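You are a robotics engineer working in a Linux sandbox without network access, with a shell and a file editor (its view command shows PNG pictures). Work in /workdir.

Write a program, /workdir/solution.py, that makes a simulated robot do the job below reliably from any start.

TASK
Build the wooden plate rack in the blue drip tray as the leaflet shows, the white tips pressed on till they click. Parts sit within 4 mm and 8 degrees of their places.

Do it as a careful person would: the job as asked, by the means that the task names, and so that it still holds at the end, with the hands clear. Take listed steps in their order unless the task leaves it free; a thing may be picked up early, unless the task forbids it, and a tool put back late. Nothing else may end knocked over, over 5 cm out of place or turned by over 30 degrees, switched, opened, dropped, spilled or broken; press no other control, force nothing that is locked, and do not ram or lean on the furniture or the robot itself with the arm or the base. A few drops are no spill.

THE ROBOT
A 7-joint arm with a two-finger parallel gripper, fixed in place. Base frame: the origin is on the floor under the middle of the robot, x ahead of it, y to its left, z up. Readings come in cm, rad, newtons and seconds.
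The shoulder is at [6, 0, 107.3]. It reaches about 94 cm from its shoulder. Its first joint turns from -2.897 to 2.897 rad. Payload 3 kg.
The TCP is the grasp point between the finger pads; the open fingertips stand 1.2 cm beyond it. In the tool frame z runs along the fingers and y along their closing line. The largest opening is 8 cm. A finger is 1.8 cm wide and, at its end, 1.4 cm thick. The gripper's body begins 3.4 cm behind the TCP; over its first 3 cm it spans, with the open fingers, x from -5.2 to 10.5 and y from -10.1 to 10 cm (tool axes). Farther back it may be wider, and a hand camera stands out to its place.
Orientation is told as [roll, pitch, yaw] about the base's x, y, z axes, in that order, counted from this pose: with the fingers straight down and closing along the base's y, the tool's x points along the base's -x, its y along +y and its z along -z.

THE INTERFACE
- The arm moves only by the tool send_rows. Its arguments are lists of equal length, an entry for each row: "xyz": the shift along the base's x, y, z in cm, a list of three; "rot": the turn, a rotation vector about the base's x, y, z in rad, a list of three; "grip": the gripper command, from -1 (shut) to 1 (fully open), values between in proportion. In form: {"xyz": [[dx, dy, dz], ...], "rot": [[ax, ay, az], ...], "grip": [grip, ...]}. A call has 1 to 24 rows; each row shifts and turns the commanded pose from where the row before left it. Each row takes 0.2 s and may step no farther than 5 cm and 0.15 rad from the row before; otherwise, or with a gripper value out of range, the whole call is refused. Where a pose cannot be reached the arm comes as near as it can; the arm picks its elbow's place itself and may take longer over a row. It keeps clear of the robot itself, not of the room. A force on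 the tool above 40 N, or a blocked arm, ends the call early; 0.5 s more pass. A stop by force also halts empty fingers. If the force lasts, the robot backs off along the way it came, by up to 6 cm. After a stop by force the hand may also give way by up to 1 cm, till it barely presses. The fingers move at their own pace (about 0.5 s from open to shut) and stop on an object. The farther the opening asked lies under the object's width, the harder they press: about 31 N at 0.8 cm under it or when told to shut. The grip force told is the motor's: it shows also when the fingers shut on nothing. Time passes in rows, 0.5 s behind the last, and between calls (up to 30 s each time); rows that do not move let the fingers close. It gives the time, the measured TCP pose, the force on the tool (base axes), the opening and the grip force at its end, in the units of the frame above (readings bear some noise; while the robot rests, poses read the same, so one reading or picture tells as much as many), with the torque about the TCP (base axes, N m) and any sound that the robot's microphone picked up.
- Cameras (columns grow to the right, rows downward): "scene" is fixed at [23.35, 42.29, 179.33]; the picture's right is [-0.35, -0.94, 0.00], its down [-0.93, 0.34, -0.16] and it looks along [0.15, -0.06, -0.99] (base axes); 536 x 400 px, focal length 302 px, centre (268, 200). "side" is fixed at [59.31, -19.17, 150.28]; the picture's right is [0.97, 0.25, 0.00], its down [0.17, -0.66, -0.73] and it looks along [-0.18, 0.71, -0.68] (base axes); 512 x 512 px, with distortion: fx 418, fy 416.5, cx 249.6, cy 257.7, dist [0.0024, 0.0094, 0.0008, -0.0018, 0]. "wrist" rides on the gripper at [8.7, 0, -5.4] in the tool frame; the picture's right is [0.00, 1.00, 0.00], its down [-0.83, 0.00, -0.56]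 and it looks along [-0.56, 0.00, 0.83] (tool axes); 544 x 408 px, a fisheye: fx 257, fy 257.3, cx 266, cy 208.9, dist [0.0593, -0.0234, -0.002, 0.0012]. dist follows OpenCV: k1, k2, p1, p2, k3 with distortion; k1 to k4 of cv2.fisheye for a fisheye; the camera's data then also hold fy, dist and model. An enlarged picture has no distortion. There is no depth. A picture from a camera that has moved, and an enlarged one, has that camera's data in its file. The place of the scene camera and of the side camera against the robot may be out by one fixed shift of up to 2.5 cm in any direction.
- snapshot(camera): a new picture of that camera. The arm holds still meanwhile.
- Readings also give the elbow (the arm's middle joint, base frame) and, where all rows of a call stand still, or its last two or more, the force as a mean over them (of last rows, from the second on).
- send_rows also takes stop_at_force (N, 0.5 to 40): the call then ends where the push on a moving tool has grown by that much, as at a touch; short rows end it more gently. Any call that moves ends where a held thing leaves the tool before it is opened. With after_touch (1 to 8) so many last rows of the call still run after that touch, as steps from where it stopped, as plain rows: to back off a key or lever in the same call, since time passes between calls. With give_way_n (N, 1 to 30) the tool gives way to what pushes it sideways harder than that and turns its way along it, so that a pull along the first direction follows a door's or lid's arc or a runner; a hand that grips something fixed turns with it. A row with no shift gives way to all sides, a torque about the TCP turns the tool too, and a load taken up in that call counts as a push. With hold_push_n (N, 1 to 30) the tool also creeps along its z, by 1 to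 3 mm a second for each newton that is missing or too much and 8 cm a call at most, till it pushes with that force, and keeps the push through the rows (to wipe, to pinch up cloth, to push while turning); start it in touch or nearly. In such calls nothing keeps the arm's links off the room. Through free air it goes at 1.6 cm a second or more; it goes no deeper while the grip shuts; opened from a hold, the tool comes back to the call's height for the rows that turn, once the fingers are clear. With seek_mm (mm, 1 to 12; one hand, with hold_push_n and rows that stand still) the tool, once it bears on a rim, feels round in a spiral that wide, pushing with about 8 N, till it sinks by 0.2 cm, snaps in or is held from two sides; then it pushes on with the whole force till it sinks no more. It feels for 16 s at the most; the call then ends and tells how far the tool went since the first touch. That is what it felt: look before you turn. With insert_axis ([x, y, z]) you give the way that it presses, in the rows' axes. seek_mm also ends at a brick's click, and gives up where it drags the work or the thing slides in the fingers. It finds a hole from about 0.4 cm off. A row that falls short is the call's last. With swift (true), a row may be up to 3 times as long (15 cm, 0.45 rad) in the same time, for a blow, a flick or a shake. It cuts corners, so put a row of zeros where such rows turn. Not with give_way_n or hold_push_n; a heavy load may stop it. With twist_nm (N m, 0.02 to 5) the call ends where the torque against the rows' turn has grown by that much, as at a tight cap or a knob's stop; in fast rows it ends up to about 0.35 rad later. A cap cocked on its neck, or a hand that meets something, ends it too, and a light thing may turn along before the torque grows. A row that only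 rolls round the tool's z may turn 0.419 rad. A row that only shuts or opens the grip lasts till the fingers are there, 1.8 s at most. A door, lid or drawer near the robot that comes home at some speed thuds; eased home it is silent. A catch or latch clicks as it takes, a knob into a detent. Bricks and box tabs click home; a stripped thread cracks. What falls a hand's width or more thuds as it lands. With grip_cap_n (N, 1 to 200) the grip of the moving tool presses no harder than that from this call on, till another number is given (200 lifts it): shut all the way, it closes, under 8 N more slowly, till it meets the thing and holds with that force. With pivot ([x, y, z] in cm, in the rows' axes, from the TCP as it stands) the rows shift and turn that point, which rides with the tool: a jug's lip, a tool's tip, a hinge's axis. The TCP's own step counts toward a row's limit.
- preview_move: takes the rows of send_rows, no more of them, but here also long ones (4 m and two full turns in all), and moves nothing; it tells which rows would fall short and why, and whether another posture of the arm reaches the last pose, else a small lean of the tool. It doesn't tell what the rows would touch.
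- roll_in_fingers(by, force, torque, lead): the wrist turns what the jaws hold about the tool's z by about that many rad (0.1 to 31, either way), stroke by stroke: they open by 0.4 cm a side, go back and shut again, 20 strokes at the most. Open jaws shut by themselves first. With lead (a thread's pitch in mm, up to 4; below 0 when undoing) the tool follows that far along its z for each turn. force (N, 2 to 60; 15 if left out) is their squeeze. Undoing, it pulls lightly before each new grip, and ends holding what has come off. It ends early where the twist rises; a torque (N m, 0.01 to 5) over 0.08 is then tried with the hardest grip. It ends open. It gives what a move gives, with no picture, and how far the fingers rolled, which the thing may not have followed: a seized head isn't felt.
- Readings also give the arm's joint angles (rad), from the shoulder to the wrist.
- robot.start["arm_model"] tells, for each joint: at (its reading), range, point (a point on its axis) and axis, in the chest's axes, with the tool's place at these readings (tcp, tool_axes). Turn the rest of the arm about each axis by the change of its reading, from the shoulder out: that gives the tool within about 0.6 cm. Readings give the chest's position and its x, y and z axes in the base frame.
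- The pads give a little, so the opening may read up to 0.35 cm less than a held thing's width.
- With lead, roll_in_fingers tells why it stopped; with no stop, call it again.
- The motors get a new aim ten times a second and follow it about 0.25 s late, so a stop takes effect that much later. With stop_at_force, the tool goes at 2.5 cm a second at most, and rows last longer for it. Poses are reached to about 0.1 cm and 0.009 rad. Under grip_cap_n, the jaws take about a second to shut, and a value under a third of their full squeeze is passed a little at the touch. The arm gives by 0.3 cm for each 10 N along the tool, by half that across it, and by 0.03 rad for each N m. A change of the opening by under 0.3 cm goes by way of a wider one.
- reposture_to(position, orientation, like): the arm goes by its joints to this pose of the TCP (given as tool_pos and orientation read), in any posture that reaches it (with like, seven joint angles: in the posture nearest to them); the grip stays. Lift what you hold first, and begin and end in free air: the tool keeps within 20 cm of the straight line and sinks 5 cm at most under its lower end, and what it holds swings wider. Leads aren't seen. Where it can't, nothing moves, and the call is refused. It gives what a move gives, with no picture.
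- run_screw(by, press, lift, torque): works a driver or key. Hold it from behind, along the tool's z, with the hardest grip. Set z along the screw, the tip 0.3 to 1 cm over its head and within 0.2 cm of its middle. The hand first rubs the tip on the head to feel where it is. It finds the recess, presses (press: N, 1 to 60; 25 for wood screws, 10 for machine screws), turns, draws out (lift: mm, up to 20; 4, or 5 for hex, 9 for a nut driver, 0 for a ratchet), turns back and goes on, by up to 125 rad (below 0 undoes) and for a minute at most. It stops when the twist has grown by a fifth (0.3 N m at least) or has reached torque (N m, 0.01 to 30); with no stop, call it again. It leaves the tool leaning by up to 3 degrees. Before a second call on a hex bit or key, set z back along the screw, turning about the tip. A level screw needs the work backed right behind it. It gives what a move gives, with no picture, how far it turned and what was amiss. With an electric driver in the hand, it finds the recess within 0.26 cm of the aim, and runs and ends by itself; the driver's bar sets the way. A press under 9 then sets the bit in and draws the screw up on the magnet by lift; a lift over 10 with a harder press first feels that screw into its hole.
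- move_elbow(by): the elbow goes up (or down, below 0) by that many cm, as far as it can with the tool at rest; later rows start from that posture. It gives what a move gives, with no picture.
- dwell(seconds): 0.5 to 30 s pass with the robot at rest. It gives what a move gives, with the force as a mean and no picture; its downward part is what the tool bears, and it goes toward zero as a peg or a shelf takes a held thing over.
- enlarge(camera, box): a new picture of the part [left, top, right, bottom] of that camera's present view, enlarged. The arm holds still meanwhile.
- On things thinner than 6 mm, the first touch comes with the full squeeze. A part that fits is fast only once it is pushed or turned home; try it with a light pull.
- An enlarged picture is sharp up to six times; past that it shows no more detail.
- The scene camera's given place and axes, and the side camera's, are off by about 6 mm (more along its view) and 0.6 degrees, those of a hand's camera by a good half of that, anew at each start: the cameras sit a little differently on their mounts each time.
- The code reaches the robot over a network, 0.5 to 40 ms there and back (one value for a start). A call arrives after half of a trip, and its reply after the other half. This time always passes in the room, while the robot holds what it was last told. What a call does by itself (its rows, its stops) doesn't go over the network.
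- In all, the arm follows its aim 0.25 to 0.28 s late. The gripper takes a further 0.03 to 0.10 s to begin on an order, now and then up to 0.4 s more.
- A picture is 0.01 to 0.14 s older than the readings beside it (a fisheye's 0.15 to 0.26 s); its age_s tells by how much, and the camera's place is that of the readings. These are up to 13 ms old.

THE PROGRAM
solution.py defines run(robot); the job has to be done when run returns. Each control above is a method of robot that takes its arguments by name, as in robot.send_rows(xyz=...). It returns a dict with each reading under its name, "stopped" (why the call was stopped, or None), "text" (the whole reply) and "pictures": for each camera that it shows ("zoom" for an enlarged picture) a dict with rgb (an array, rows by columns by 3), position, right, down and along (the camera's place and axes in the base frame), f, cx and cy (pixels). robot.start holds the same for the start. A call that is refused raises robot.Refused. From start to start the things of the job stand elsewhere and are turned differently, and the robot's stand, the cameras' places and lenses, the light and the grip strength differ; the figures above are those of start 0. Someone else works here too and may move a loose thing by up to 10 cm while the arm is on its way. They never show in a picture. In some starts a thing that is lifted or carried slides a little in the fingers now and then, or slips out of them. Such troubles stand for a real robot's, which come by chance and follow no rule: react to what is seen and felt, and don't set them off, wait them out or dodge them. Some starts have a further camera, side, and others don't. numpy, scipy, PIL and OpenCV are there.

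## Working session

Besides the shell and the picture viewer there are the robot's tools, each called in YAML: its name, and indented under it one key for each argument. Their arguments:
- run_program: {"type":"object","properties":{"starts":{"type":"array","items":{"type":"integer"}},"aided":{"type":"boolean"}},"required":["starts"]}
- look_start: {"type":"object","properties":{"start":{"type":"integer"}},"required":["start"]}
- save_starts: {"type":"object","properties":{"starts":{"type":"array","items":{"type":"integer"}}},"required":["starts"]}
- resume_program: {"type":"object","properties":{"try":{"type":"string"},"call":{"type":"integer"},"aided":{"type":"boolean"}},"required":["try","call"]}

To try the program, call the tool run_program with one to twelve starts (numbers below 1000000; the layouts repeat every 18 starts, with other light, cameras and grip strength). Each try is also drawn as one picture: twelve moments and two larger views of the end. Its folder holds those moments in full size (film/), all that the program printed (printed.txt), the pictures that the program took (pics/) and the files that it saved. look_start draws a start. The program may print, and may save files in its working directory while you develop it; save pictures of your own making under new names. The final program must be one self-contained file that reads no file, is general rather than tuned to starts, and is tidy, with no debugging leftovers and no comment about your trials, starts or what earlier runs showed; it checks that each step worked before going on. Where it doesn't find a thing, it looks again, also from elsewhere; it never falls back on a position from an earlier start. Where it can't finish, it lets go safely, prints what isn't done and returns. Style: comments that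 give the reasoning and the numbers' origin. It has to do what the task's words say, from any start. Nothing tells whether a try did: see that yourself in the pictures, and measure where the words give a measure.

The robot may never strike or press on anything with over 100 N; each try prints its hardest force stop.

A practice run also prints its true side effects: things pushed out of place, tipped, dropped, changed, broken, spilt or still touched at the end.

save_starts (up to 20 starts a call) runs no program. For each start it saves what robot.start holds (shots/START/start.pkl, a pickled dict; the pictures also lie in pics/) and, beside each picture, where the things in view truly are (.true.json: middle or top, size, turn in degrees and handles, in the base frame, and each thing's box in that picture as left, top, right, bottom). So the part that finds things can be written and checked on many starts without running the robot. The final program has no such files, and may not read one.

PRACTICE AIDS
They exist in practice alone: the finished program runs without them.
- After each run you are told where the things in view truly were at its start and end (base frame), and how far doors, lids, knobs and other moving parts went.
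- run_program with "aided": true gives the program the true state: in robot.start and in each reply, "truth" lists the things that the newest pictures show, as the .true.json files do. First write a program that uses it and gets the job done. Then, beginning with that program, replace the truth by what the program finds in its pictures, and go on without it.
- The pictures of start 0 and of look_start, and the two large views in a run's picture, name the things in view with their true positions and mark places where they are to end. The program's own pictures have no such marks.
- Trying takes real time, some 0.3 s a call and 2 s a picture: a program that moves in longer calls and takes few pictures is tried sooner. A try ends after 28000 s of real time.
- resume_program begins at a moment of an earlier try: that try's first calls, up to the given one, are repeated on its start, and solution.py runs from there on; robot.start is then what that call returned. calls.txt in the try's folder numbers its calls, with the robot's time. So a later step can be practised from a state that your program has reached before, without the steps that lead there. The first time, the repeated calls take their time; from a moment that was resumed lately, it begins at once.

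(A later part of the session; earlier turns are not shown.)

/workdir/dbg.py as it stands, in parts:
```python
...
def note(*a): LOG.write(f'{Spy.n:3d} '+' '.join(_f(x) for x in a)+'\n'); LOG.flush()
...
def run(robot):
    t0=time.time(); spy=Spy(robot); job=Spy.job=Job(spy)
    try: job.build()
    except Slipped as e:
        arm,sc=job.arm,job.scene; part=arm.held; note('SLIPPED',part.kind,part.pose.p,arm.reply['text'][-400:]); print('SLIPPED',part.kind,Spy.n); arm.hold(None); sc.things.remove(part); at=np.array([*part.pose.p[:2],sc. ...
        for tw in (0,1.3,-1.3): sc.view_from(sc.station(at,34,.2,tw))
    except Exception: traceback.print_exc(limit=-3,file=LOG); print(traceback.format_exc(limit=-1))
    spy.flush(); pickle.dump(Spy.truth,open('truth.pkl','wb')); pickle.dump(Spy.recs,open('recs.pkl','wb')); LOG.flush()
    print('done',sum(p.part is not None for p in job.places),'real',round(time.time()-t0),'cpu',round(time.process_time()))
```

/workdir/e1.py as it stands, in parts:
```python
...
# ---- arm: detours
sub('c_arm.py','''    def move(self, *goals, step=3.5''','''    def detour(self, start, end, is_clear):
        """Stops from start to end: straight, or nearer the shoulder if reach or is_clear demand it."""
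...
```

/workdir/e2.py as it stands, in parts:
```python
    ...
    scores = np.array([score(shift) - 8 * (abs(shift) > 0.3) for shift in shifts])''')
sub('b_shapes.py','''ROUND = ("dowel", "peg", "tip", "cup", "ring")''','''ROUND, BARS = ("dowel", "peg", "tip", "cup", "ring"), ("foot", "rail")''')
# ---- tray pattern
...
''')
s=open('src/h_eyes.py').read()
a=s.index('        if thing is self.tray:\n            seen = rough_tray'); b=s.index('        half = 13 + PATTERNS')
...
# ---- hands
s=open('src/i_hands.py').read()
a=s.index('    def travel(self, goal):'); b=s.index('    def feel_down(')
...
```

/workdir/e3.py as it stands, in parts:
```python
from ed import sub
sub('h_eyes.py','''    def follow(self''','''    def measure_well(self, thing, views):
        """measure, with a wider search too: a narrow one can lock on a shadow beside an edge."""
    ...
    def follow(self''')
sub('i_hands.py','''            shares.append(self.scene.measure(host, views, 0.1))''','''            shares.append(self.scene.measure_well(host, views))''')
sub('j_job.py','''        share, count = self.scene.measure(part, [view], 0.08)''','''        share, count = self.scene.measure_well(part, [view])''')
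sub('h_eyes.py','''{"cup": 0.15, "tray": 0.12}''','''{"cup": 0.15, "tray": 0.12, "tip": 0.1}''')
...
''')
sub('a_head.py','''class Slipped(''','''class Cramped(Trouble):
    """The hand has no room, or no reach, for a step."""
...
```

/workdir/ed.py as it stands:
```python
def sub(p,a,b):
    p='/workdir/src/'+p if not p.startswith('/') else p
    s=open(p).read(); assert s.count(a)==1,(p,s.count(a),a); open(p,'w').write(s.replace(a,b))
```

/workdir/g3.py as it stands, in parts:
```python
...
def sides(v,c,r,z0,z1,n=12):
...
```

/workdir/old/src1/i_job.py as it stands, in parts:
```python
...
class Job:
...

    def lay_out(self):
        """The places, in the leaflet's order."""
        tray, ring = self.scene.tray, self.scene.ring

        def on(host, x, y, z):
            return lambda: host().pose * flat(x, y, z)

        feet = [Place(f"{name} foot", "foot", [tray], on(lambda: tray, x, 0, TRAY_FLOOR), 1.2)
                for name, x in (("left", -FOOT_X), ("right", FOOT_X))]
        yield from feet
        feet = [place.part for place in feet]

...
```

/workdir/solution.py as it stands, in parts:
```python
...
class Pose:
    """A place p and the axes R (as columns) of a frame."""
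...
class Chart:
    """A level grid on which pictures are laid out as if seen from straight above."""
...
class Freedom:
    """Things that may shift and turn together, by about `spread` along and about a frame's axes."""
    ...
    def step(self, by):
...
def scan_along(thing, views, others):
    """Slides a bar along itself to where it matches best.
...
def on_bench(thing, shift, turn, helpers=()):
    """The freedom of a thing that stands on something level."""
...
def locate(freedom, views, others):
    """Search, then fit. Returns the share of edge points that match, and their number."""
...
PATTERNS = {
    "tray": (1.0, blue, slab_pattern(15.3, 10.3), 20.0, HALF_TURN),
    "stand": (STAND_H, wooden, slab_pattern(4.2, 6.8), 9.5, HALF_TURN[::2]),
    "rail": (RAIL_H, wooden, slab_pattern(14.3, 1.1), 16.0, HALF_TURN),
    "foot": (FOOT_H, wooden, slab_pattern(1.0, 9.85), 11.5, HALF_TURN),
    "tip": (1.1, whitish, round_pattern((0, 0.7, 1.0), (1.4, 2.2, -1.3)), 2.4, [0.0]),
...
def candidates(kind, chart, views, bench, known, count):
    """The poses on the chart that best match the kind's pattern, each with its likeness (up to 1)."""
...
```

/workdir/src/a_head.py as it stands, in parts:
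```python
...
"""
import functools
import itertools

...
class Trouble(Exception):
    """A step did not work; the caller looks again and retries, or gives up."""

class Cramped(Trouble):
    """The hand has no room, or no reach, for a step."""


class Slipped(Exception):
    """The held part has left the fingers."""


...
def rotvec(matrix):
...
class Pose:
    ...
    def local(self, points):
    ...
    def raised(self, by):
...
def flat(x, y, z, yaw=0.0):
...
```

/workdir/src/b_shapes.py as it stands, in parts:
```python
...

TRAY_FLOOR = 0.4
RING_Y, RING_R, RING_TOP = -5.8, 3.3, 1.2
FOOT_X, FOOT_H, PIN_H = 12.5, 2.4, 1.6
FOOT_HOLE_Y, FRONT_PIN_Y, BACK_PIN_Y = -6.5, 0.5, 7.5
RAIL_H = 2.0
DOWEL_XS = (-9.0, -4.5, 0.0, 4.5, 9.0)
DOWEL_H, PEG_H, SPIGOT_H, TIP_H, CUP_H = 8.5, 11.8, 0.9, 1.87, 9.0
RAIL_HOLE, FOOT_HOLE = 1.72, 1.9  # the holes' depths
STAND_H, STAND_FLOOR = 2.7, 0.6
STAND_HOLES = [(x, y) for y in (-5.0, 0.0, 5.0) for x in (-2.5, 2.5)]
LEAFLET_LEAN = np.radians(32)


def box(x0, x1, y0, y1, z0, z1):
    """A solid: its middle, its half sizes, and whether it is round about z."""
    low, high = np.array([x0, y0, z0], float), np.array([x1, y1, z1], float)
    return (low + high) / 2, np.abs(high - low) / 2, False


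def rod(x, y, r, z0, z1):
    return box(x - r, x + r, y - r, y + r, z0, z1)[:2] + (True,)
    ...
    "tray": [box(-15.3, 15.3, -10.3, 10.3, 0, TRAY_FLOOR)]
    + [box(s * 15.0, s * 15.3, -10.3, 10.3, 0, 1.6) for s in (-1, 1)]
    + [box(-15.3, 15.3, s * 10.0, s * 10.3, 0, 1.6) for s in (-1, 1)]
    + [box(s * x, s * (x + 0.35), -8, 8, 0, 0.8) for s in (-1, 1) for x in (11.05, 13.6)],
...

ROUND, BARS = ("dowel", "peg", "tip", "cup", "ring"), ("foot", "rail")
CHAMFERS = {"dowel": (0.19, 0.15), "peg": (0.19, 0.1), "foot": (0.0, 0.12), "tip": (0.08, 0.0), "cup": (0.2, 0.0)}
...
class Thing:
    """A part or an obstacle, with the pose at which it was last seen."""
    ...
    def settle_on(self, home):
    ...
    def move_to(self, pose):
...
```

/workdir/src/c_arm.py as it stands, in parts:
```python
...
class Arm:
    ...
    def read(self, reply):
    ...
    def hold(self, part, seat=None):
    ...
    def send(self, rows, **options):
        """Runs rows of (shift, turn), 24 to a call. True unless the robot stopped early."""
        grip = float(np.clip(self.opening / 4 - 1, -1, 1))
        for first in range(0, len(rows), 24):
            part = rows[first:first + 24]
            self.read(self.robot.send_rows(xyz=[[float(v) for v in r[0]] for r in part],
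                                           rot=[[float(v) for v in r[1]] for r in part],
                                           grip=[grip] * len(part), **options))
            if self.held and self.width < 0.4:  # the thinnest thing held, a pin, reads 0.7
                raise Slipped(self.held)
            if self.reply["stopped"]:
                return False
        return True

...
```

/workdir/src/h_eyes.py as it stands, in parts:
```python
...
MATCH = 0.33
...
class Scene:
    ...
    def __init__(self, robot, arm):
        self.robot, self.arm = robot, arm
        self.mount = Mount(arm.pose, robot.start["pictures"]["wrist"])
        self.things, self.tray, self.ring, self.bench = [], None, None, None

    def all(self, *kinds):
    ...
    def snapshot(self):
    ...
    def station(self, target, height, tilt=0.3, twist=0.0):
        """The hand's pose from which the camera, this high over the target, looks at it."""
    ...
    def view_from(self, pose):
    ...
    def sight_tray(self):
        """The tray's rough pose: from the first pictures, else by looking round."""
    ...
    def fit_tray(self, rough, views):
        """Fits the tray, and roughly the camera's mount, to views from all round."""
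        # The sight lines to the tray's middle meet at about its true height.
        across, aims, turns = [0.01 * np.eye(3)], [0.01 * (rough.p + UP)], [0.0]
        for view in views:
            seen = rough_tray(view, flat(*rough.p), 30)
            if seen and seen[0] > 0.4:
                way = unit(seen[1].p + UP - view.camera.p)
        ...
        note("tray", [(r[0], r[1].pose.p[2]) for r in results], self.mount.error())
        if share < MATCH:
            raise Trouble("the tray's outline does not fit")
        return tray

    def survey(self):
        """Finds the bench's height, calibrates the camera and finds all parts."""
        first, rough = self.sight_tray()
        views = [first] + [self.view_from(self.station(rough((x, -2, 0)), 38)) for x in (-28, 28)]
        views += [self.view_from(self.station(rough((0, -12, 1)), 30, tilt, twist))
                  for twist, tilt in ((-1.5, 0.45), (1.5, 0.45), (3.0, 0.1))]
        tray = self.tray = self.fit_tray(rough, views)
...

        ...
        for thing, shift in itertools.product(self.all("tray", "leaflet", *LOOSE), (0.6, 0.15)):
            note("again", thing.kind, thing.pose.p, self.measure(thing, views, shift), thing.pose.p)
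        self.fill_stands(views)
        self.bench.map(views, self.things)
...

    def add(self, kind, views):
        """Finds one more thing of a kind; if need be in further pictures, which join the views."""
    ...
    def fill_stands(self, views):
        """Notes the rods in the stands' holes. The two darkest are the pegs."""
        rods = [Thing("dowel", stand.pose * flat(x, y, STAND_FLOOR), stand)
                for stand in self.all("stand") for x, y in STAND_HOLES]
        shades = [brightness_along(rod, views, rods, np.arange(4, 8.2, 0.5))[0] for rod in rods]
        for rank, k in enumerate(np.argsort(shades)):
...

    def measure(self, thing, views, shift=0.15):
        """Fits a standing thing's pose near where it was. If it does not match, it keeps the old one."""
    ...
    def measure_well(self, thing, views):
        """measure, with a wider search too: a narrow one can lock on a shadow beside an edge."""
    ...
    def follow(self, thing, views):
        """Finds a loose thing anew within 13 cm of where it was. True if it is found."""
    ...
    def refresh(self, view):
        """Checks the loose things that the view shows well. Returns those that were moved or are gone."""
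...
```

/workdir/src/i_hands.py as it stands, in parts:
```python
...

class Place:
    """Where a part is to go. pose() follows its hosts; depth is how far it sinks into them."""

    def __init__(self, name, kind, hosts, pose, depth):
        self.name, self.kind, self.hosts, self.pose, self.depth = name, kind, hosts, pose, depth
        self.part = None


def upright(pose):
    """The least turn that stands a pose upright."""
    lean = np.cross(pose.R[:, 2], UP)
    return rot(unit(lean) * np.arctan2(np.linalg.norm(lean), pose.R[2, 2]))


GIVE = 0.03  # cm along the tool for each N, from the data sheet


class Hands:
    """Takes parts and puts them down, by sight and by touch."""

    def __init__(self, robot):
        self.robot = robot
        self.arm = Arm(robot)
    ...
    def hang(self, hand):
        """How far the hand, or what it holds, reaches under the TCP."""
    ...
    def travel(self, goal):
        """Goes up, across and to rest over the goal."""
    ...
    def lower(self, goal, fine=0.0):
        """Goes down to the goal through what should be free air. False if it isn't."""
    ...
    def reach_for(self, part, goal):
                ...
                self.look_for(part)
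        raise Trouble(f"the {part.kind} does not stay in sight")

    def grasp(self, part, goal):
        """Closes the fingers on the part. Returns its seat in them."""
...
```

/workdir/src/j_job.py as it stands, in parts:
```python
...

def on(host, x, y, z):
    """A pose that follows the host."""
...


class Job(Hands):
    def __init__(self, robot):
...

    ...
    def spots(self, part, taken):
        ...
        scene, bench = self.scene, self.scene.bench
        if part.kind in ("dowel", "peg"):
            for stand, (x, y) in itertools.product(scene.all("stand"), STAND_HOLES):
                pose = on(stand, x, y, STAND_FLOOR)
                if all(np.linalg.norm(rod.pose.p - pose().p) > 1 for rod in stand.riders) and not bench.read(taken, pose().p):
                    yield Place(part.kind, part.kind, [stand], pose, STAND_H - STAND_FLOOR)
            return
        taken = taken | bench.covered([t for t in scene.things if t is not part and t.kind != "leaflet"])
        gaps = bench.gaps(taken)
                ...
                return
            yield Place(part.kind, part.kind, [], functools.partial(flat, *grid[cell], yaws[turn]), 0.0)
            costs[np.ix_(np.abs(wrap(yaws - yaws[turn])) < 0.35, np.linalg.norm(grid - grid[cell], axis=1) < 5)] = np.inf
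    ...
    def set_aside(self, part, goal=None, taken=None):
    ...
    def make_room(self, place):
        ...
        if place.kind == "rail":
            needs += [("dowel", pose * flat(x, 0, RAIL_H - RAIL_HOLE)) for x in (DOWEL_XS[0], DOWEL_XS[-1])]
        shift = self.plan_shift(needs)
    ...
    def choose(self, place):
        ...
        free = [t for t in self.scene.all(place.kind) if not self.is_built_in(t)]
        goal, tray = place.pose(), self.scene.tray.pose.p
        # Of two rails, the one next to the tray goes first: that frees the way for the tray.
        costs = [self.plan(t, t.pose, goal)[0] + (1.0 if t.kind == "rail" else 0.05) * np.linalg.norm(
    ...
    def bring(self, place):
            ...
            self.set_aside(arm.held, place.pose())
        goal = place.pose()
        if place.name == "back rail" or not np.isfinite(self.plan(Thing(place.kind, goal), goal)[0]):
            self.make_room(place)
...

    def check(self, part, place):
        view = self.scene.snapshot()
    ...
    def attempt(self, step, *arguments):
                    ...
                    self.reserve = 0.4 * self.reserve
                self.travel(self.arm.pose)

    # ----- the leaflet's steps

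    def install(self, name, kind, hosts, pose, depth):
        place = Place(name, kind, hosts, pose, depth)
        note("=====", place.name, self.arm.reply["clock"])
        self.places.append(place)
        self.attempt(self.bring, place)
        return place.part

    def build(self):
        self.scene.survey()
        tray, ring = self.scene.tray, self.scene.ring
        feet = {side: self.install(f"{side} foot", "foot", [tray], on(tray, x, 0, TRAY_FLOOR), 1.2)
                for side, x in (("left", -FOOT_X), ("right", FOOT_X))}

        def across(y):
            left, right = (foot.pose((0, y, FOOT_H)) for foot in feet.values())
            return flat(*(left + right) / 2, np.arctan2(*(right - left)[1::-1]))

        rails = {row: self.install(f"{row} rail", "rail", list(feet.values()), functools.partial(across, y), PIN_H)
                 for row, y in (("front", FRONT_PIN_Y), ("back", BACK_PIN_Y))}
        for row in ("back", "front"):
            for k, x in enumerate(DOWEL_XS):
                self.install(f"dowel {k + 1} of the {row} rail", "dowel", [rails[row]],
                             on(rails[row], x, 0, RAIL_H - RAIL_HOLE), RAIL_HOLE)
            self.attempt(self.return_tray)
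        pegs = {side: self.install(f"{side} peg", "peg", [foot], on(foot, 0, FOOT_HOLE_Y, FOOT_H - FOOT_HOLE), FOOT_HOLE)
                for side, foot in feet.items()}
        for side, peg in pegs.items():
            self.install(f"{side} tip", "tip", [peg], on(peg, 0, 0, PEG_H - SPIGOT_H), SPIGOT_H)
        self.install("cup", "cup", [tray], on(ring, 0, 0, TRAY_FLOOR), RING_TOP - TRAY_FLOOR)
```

View /tmp/m.png

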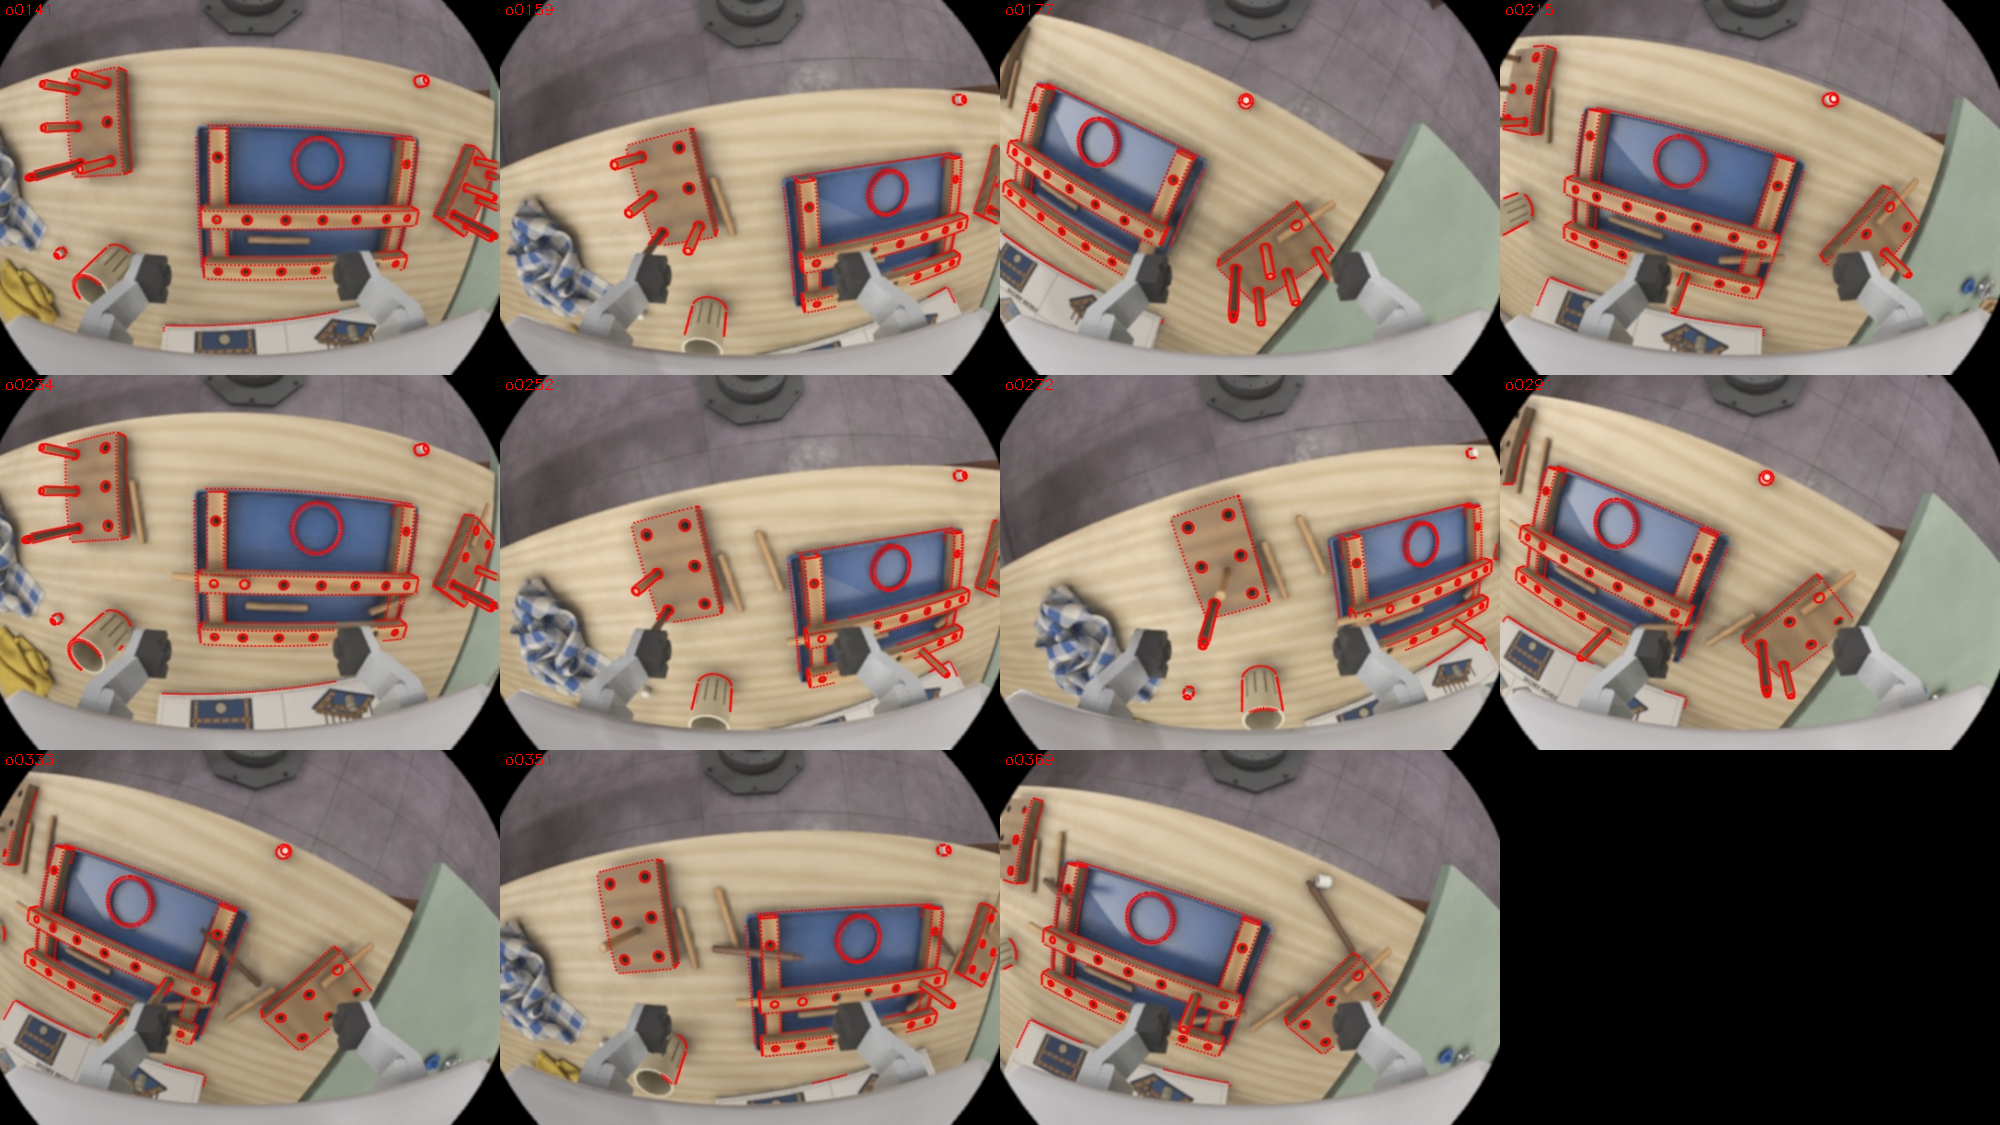

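```bash
cd /workdir; cp -r src old/src3; cat > e_.py <<'E'
from ed import sub
sub('a_head.py','''class Slipped(Exception):
    """The held part has left the fingers."""
''','''class Lost(Trouble):
    """A part has left the fingers, or is not where it should be."""

    def __init__(self, part, how):
        super().__init__(f"the {part.kind} {how}")
        self.part = part
''')
sub('c_arm.py','''            part = rows[first:first + 24]
            self.read(self.robot.send_rows(xyz=[[float(v) for v in r[0]] for r in part],
                                           rot=[[float(v) for v in r[1]] for r in part],
                                           grip=[grip] * len(part), **options))
            if self.held and self.width < 0.4:  # the thinnest thing held, a pin, reads 0.7
                raise Slipped(self.held)
''','''            batch = rows[first:first + 24]
            self.read(self.robot.send_rows(xyz=[[float(v) for v in r[0]] for r in batch],
                                           rot=[[float(v) for v in r[1]] for r in batch],
                                           grip=[grip] * len(batch), **options))
            if self.held and self.width < 0.4:  # the thinnest thing held, a pin, reads 0.7
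                part, self.held = self.held, None
                raise Lost(part, "has slipped out of the fingers")
''')
sub('b_shapes.py','''LEAFLET_LEAN = np.radians(32)
''','''LEAFLET_LEAN = np.radians(32)

# Where in each kind of thing a rod can stand.
HOLES = {
    "stand": [(x, y, STAND_FLOOR) for x, y in STAND_HOLES],
    "rail": [(x, 0, RAIL_H - RAIL_HOLE) for x in DOWEL_XS],
    "foot": [(0, FOOT_HOLE_Y, FOOT_H - FOOT_HOLE)],
}
RODS = ("dowel", "peg")
''')
sub('h_eyes.py','''        self.things, self.tray, self.ring, self.bench = [], None, None, None
''','''        self.things, self.lost = [], []
        self.tray = self.ring = self.bench = None
        self.surveys = 0
''')
sub('h_eyes.py','''        if share < MATCH:
            raise Trouble("the tray's outline does not fit")
''','''        if share < 0.5:
            raise Trouble("the tray's outline does not fit")
''')
sub('h_eyes.py','''        first, rough = self.sight_tray()
        views = [first] + [self.view_from(self.station(rough((x, -2, 0)), 38)) for x in (-28, 28)]
        views += [self.view_from(self.station(rough((0, -12, 1)), 30, tilt, twist))
''','''        self.mount.true, self.mount.doubt = self.mount.told, 0.45
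        first, rough = self.sight_tray()
        aside = (0, 4, -4)[self.surveys % 3]  # after a failed survey it looks from elsewhere
        self.surveys += 1
        views = [first] + [self.view_from(self.station(rough((x, aside - 2, 0)), 38)) for x in (-28, 28)]
        views += [self.view_from(self.station(rough((aside, -12, 1)), 30, tilt, twist))
''')
sub('h_eyes.py','''            note("again", thing.kind, thing.pose.p, self.measure(thing, views, shift), thing.pose.p)
''','''            self.measure(thing, views, shift)
''')
sub('h_eyes.py','''        rods = [Thing("dowel", stand.pose * flat(x, y, STAND_FLOOR), stand)
                for stand in self.all("stand") for x, y in STAND_HOLES]
''','''        rods = [Thing("dowel", stand.pose * flat(*hole), stand)
                for stand in self.all("stand") for hole in HOLES["stand"]]
''')
s=open('src/h_eyes.py').read().rstrip('\n')+'''

    # ----- lost parts

    def lose(self, part):
        part.settle_on(None)
        self.things.remove(part)
        self.lost.append(part)

    def free_holes(self, *kinds):
        """Each hole in these kinds of things that holds no rod, as (host, place in the host)."""
        return [(host, hole) for host in self.all(*kinds) for hole in HOLES[host.kind]
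                if all(np.linalg.norm(rod.pose.p - host.pose(hole)) > 1 for rod in self.all(*RODS))]

    def guesses(self, part, views, middle):
        """Fits the part in turn to each pose at which it may have come to rest. Yields the match and its home."""
        if part.kind in RODS:
            seats = self.free_holes(*HOLES)
        else:
            seats = [(peg, (0, 0, PEG_H - SPIGOT_H)) for peg in self.all("peg") if part.kind == "tip" and not peg.riders]
        for host, seat in seats:
            part.pose = host.pose * flat(*seat)
            yield locate(on_bench(part, 0.1, 0), views, self.things), host
        if part.kind not in PATTERNS:
            return
        half = 18 + PATTERNS[part.kind][3]
        chart = Chart(flat(*middle[:2], self.bench.top), half, half, 0.2)
        for _, pose in candidates(part.kind, chart, views, self.bench, self.things, 6):
            for turn in (0.0, np.pi) if part.kind == "foot" else (0.0,):
                part.pose = pose * flat(0, 0, 0, turn)
                in_tray = (np.abs(self.tray.pose.local(pose.p)[:2]) < (15, 10)).all()
                part.pose = part.pose.raised(TRAY_FLOOR * in_tray)
                self.measure(part, views, 0.3)
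                if part.kind in BARS:
                    scan_along(part, views, self.things)
                level, pose = locate(on_bench(part, 0.15, 0.01), views, self.things), part.pose
                # It may have come down on another thing, and lean; that has to match clearly better.
                lean = 0.04 * (part.kind in BARS)
                free = locate(Freedom([part], pose, (0.3, 0.3, 1.2, lean, lean, lean / 4)), views, self.things)
                if free[0] < level[0] + 0.1:
                    part.pose, free = pose, level
                yield free, self.tray if in_tray else None

    def seek(self, part, views, middle):
        """Finds a lost part in these views of the bench round a point. True if it is found."""
        last, best = part.pose, (0.45, None, None)
        for (share, count), home in self.guesses(part, views, middle):
            note("guess", share, count, part.pose.p, part.pose.R[:, 2])
            if share > best[0] and count >= 25:
                best = share, part.pose, home
        part.pose = best[1] or last
        if best[1]:
            part.settle_on(best[2])
            self.lost.remove(part)
            self.things.append(part)
        return bool(best[1])
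'''
open('src/h_eyes.py','w').write(s+'\n')
sub('i_hands.py','''        raise Trouble(f"the {part.kind} does not stay in sight")

    def grasp''','''        if part.kind in RODS:
            raise Lost(part, "is not in its hole")
        raise Trouble(f"the {part.kind} does not stay in sight")

    def grasp''')
sub('i_hands.py','''        self.travel(self.arm.pose)
        views = []
        for twist in (0.0, 1.2, -1.2):
            views.append(scene.view_from(scene.station(root.pose.p, 34, 0.2, twist)))
            if scene.follow(root, views):
                return note("followed", root.kind, root.pose.p)
        raise Trouble(f"the {root.kind} is not to be seen")
''','''        self.travel(self.arm.pose)
        views = []
        for twist in (0.0, 1.2, -1.2):
            views.append(scene.view_from(scene.station(root.pose.p, 34, 0.2, twist)))
            if scene.follow(root, views):
                note("followed", root.kind, root.pose.p)
                return
        if root.kind in ("tray", "stand"):
            raise Trouble(f"the {root.kind} is not to be seen")
        raise Lost(root, "is not where it was")

    def look_round(self, point):
        """Three views of a point on the bench from different sides."""
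        scene, point = self.scene, np.append(point[:2], self.scene.bench.top)
        self.travel(self.arm.pose)
        return [scene.view_from(scene.station(point, 32, 0.35, twist)) for twist in (-1.5, 0.0, 1.5)]

    def recover(self, part):
        """Looks for a lost part: where it was last known, then all over the bench."""
        scene = self.scene
        self.arm.opening = 8.0  # wide open, the fingers hide the least
        for point in (part.pose.p, *scene.tray.pose([(0, -4, 0), (-28, -4, 0), (28, -4, 0)])):
            views = self.look_round(point)
            scene.refresh(views[1])  # the fall may have shifted something else
            if scene.seek(part, views, point):
                note("recovered", part.kind, part.pose.p, part.pose.R[:, 2])
                return
        print(f"The lost {part.kind} is not to be seen.")
''')
sub('j_job.py','''        if part.kind in ("dowel", "peg"):
            for stand, (x, y) in itertools.product(scene.all("stand"), STAND_HOLES):
                pose = on(stand, x, y, STAND_FLOOR)
                if all(np.linalg.norm(rod.pose.p - pose().p) > 1 for rod in stand.riders) and not bench.read(taken, pose().p):
                    yield Place(part.kind, part.kind, [stand], pose, STAND_H - STAND_FLOOR)
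            return
''','''        if part.kind in RODS:
            for stand, hole in scene.free_holes("stand"):
                if not bench.read(taken, stand.pose(hole)):
                    yield Place(part.kind, part.kind, [stand], on(stand, *hole), STAND_H - STAND_FLOOR)
            return
''')
sub('j_job.py','''        goal, tray = place.pose(), self.scene.tray.pose.p
''','''        if not free:
            raise Trouble(f"no {place.kind} is left in sight")
        goal, tray = place.pose(), self.scene.tray.pose.p
''')
sub('j_job.py','''        goal = place.pose()
        if place.name == "back rail"''','''        for part in [t for t in self.scene.lost if t.kind == place.kind]:
            self.recover(part)
        goal = place.pose()
        if place.name == "back rail"''')
s=open('src/j_job.py').read()
a=s.index('    def check(self, part, place):'); b=s.index("    # ----- the leaflet's steps")
s=s[:a]+'''    def shows_in_place(self, part, views):
        put = part.pose
        share, count = self.scene.measure_well(part, views)
        note("after", part.kind, share, count, put.local(part.pose.p), rotvec(put.R.T @ part.pose.R)[2])
        # A peg may lean in its hole by 0.3 cm at the top; that is within the task's 0.4 cm.
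        there = share >= MATCH and np.linalg.norm(part.pose.p - put.p) < 0.6
        if part.kind in ROUND or not there:  # a hole tells a place better than a picture does
            part.move_to(put)
        return there

    def check(self, part, place):
        """Makes sure that the part has stayed where it was put; if need be from other sides."""
        if not self.shows_in_place(part, [self.scene.snapshot()]):
            views = self.look_round(part.pose.p)
            self.scene.refresh(views[1])
            self.scene.measure(self.scene.tray, views, 0.3)
            if not self.shows_in_place(part, views):
                raise Lost(part, f"does not show as the {place.name}")

    def attempt(self, step, *arguments):
        """Does a step; after trouble it goes clear and tries again."""
        self.reserve = 0.25
        for tried in range(TRIES):
            try:
                if tried and self.scene.bench:
                    self.travel(self.arm.pose)
                return step(*arguments)
            except (Trouble, self.robot.Refused) as trouble:
                print(f"Trouble: {trouble}.")
                note("TROUBLE", trouble)
                if isinstance(trouble, Lost):
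                    self.scene.lose(trouble.part)
                elif isinstance(trouble, Cramped):
                    self.reserve *= 0.4
        raise GivenUp

'''+s[b:]
a=s.index('    def install(')
s=s[:a]+'''    def lay_out(self):
        """The places of all parts, in the leaflet's order. Each follows what it is built on."""
        tray, ring = Place("tray", "tray"), Place("ring", "ring")
'''
open('/tmp/keep.py','w').write(s)
s=open('src/j_job.py').read()
a=s.index('    def check(self, part, place):'); b=s.index("    # ----- the leaflet's steps")
k=open('/tmp/keep.py').read()
s=k[:k.index("    # ----- the leaflet's steps")]+'''    # ----- the leaflet's steps

    def install(self, name, kind, hosts, pose, depth):
        place = Place(name, kind, hosts, pose, depth)
        note("=====", place.name, self.arm.reply["clock"])
        self.places.append(place)
        self.attempt(self.bring, place)
        return place.part

    def build(self):
        self.attempt(self.scene.survey)
        tray, ring = self.scene.tray, self.scene.ring
        feet = {side: self.install(f"{side} foot", "foot", [tray], on(tray, x, 0, TRAY_FLOOR), 1.2)
                for side, x in (("left", -FOOT_X), ("right", FOOT_X))}

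        def across(y):
            left, right = (foot.pose((0, y, FOOT_H)) for foot in feet.values())
            return flat(*(left + right) / 2, np.arctan2(*(right - left)[1::-1]))

        rails = {row: self.install(f"{row} rail", "rail", list(feet.values()), functools.partial(across, y), PIN_H)
                 for row, y in (("front", FRONT_PIN_Y), ("back", BACK_PIN_Y))}
        for row in ("back", "front"):
            for k, hole in enumerate(HOLES["rail"]):
                self.install(f"dowel {k + 1} of the {row} rail", "dowel", [rails[row]],
                             on(rails[row], *hole), RAIL_HOLE)
            with contextlib.suppress(GivenUp):  # the rack can be built wherever the tray stands
                self.attempt(self.return_tray)
        pegs = {side: self.install(f"{side} peg", "peg", [foot], on(foot, *HOLES["foot"][0]), FOOT_HOLE)
                for side, foot in feet.items()}
        for side, peg in pegs.items():
            self.install(f"{side} tip", "tip", [peg], on(peg, 0, 0, PEG_H - SPIGOT_H), SPIGOT_H)
        self.install("cup", "cup", [tray], on(ring, 0, 0, TRAY_FLOOR), RING_TOP - TRAY_FLOOR)

    def let_go(self):
        """Puts down what the hand still holds: at a free spot if it can, else on what is under it."""
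        arm = self.arm
        with contextlib.suppress(GivenUp):
            self.attempt(lambda: arm.held and self.set_aside(arm.held))
        if arm.held:
            self.lower(arm.pose.raised(self.scene.bench.top + self.hang(arm.pose) - arm.pose.p[2]))
            arm.hold(None)
            arm.grip(arm.width + 1)

    def inspect(self):
        """Looks at the rack from three sides. Returns the names of the parts that are not in it."""
        views = self.look_round(self.scene.tray.pose.p)
        self.scene.measure(self.scene.tray, views)
        return [place.name for place in self.places if not (place.part and self.shows_in_place(place.part, views))]

    def work(self):
        """Builds as much as it can and ends with the hand empty and high. Returns what is not done."""
        try:
            self.build()
            missing = []
        except GivenUp:
            missing = ["the parts that come after these" if self.places else "the whole rack"]
        if self.places:
            with contextlib.suppress(GivenUp):
                self.attempt(self.let_go)
                self.attempt(self.return_tray)
            try:
                missing = self.attempt(self.inspect) + missing
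            except GivenUp:
                missing = [place.name for place in self.places if not place.part] + missing + ["the last check"]
        return missing


def run(robot):
    missing = Job(robot).work()
    print("Not done: " + ", ".join(missing) + "." if missing else "The rack is built.")
'''
s=s.replace('''def on(host, x, y, z):''','''TRIES = 6


def on(host, x, y, z):''')
open('src/j_job.py','w').write(s)
sub('a_head.py','import functools\n','import contextlib\nimport functools\n')
sub('a_head.py','''class Cramped(Trouble):''','''class GivenUp(Exception):
    """A step has failed in all its tries."""


class Cramped(Trouble):''')
sub('/workdir/dbg.py',open('dbg.py').read()[open('dbg.py').read().index('    try: job.build()'):open('dbg.py').read().index('    except Exception: traceback')],"    try: print('missing',job.work())\n")
E
python3 e_.py; cat src/*.py dbg.py > solution.py; python3 -c "import solution" ; rm -f notes.txt; python3 -m pyflakes solution.py 2>&1 | head; tail -6 dbg.py
```

```text
python3.13: No module named pyflakes
def run(robot):
    t0=time.time(); spy=Spy(robot); job=Spy.job=Job(spy)
    try: print('missing',job.work())
    except Exception: traceback.print_exc(limit=-3,file=LOG); print(traceback.format_exc(limit=-1))
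    spy.flush(); pickle.dump(Spy.truth,open('truth.pkl','wb')); pickle.dump(Spy.recs,open('recs.pkl','wb')); LOG.flush()
    print('done',sum(p.part is not None for p in job.places),'real',round(time.time()-t0),'cpu',round(time.process_time()))
```

```bash
cd /workdir; cat > e_.py <<'E'
from ed import sub
s=open('src/i_hands.py').read()
a=s.index('class Place:'); b=s.index('def upright(pose)')
s=s[:a]+'''class Place:
    """Where a part is to go: at a spot on its hosts, or in the base frame if it has none.

    A host is a thing, or another place and so the part in that. depth is how far the part sinks in.
    """

    def __init__(self, name, kind, under, spot, depth):
        self.name, self.kind, self.under, self.spot, self.depth = name, kind, under, spot, depth
        self.part = None

    @property
    def hosts(self):
        return [host.part if isinstance(host, Place) else host for host in self.under]

    def pose(self):
        if len(self.hosts) == 2:  # a rail goes from pin to pin
            left, right = (host.pose(self.spot) for host in self.hosts)
            return flat(*(left + right) / 2, np.arctan2(*(right - left)[1::-1]))
        return (self.hosts[0].pose if self.hosts else Pose()) * flat(*self.spot)


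'''+s[b:]
open('src/i_hands.py','w').write(s)
s=open('src/j_job.py').read()
a=s.index('def on(host'); b=s.index('class Job(')
s=s[:a]+'''def lay_out(tray):
    """The places of all parts, in the leaflet's order."""
    sides = ("left", "right")
    feet = [Place(f"{side} foot", "foot", [tray], (x, 0, TRAY_FLOOR), TRAY_WALL - TRAY_FLOOR)
            for side, x in zip(sides, (-FOOT_X, FOOT_X))]
    rails = [Place(f"{row} rail", "rail", feet, (0, y, FOOT_H), PIN_H)
             for row, y in (("front", FRONT_PIN_Y), ("back", BACK_PIN_Y))]
    dowels = [Place(f"dowel {k + 1} of the {rail.name}", "dowel", [rail], hole, RAIL_HOLE)
              for rail in rails[::-1] for k, hole in enumerate(HOLES["rail"])]
    pegs = [Place(f"{side} peg", "peg", [foot], HOLES["foot"][0], FOOT_HOLE) for side, foot in zip(sides, feet)]
    tips = [Place(f"{side} tip", "tip", [peg], SHOULDER, SPIGOT_H) for side, peg in zip(sides, pegs)]
    cup = Place("cup", "cup", [tray], (0, RING_Y, TRAY_FLOOR), RING_TOP - TRAY_FLOOR)
    return feet + rails + dowels + pegs + tips + [cup]


'''+s[b:]
a=s.index('    def install('); b=s.index('    def let_go(')
s=s[:a]+'''    def build(self):
        self.attempt(self.scene.survey)
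        self.places = lay_out(self.scene.tray)
        for place in self.places:
            note("=====", place.name, self.arm.reply["clock"])
            self.attempt(self.bring, place)
            if place.name.startswith("dowel 5"):
                with contextlib.suppress(GivenUp):  # the rack can be built wherever the tray stands
                    self.attempt(self.return_tray)

'''+s[b:]
a=s.index('    def work('); b=s.index('def run(')
s=s[:a]+'''    def work(self):
        """Builds as much as it can and ends with the hand empty and high. Returns what is not done."""
        with contextlib.suppress(GivenUp):
            self.build()
        if not self.places:
            return ["the whole rack"]
        for step in (self.let_go, self.return_tray):
            with contextlib.suppress(GivenUp):
                self.attempt(step)
        missing = ["the tray's return"] * (self.tray_home is not None)
        try:
            return self.attempt(self.inspect) + missing
        except GivenUp:
            return [place.name for place in self.places if not place.part] + missing + ["the last check"]


'''+s[b:]
open('src/j_job.py','w').write(s)
sub('j_job.py','[stand], on(stand, *hole), STAND_H','[stand], hole, STAND_H')
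sub('j_job.py','functools.partial(flat, *grid[cell], yaws[turn])','(*grid[cell], yaws[turn])')
sub('j_job.py','''            needs += [("dowel", pose * flat(x, 0, RAIL_H - RAIL_HOLE)) for x in (DOWEL_XS[0], DOWEL_XS[-1])]''','''            needs += [("dowel", pose * flat(*hole)) for hole in HOLES["rail"][::4]]''')
sub('b_shapes.py','TRAY_FLOOR = 0.4\n','TRAY_FLOOR, TRAY_WALL = 0.4, 1.6\n')
sub('b_shapes.py','10.3, 0, 1.6) for s in (-1, 1)]\n    + [box(-15.3, 15.3, s * 10.0, s * 10.3, 0, 1.6)','10.3, 0, TRAY_WALL) for s in (-1, 1)]\n    + [box(-15.3, 15.3, s * 10.0, s * 10.3, 0, TRAY_WALL)')
sub('b_shapes.py','RODS = ("dowel", "peg")\n','SHOULDER = (0, 0, PEG_H - SPIGOT_H)  # where a tip sits on a peg\n')
sub('b_shapes.py','''ROUND, BARS = ("dowel", "peg", "tip", "cup", "ring"), ("foot", "rail")''','''RODS, BARS = ("dowel", "peg"), ("foot", "rail")
ROUND = (*RODS, "tip", "cup", "ring")''')
sub('h_eyes.py','(peg, (0, 0, PEG_H - SPIGOT_H)) for peg','(peg, SHOULDER) for peg')
E
python3 e_.py; cat src/*.py dbg.py > solution.py; python3 -c "import solution" ; rm -f notes.txt; grep -n "on(" src/j_job.py | grep -v "return\|def" | head; cat > names.py <<'E'
import ast,builtins,sys
src=open(sys.argv[1]).read(); t=ast.parse(src)
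defs=set(dir(builtins))
for n in ast.walk(t):
    if isinstance(n,(ast.FunctionDef,ast.ClassDef)): defs.add(n.name)
    elif isinstance(n,ast.Name) and isinstance(n.ctx,ast.Store): defs.add(n.id)
    elif isinstance(n,ast.arg): defs.add(n.arg)
    elif isinstance(n,(ast.Import,ast.ImportFrom)): defs|={(a.asname or a.name).split('.')[0] for a in n.names}
    elif isinstance(n,ast.ExceptHandler) and n.name: defs.add(n.name)
used={n.id for n in ast.walk(t) if isinstance(n,ast.Name) and isinstance(n.ctx,ast.Load)}|{n.attr for n in ast.walk(t) if isinstance(n,ast.Attribute)}
print('undefined',{n.id for n in ast.walk(t) if isinstance(n,ast.Name) and isinstance(n.ctx,ast.Load)}-defs)
print('unused',{n.name for n in ast.walk(t) if isinstance(n,(ast.FunctionDef,ast.ClassDef)) and not n.name.startswith('__')}-used,{x.id for n in t.body if isinstance(n,ast.Assign) for y in n.targets for x in ast.walk(y) if isinstance(x,ast.Name)}-used)
E
python3 names.py solution.py; grep -n "send_rows" runs/017_start6/calls.txt | tail -3
```

```text
undefined set()
unused set() set()
32:32 83.0 s send_rows
33:33 84.1 s send_rows
34:34 86.0 s send_rows
```

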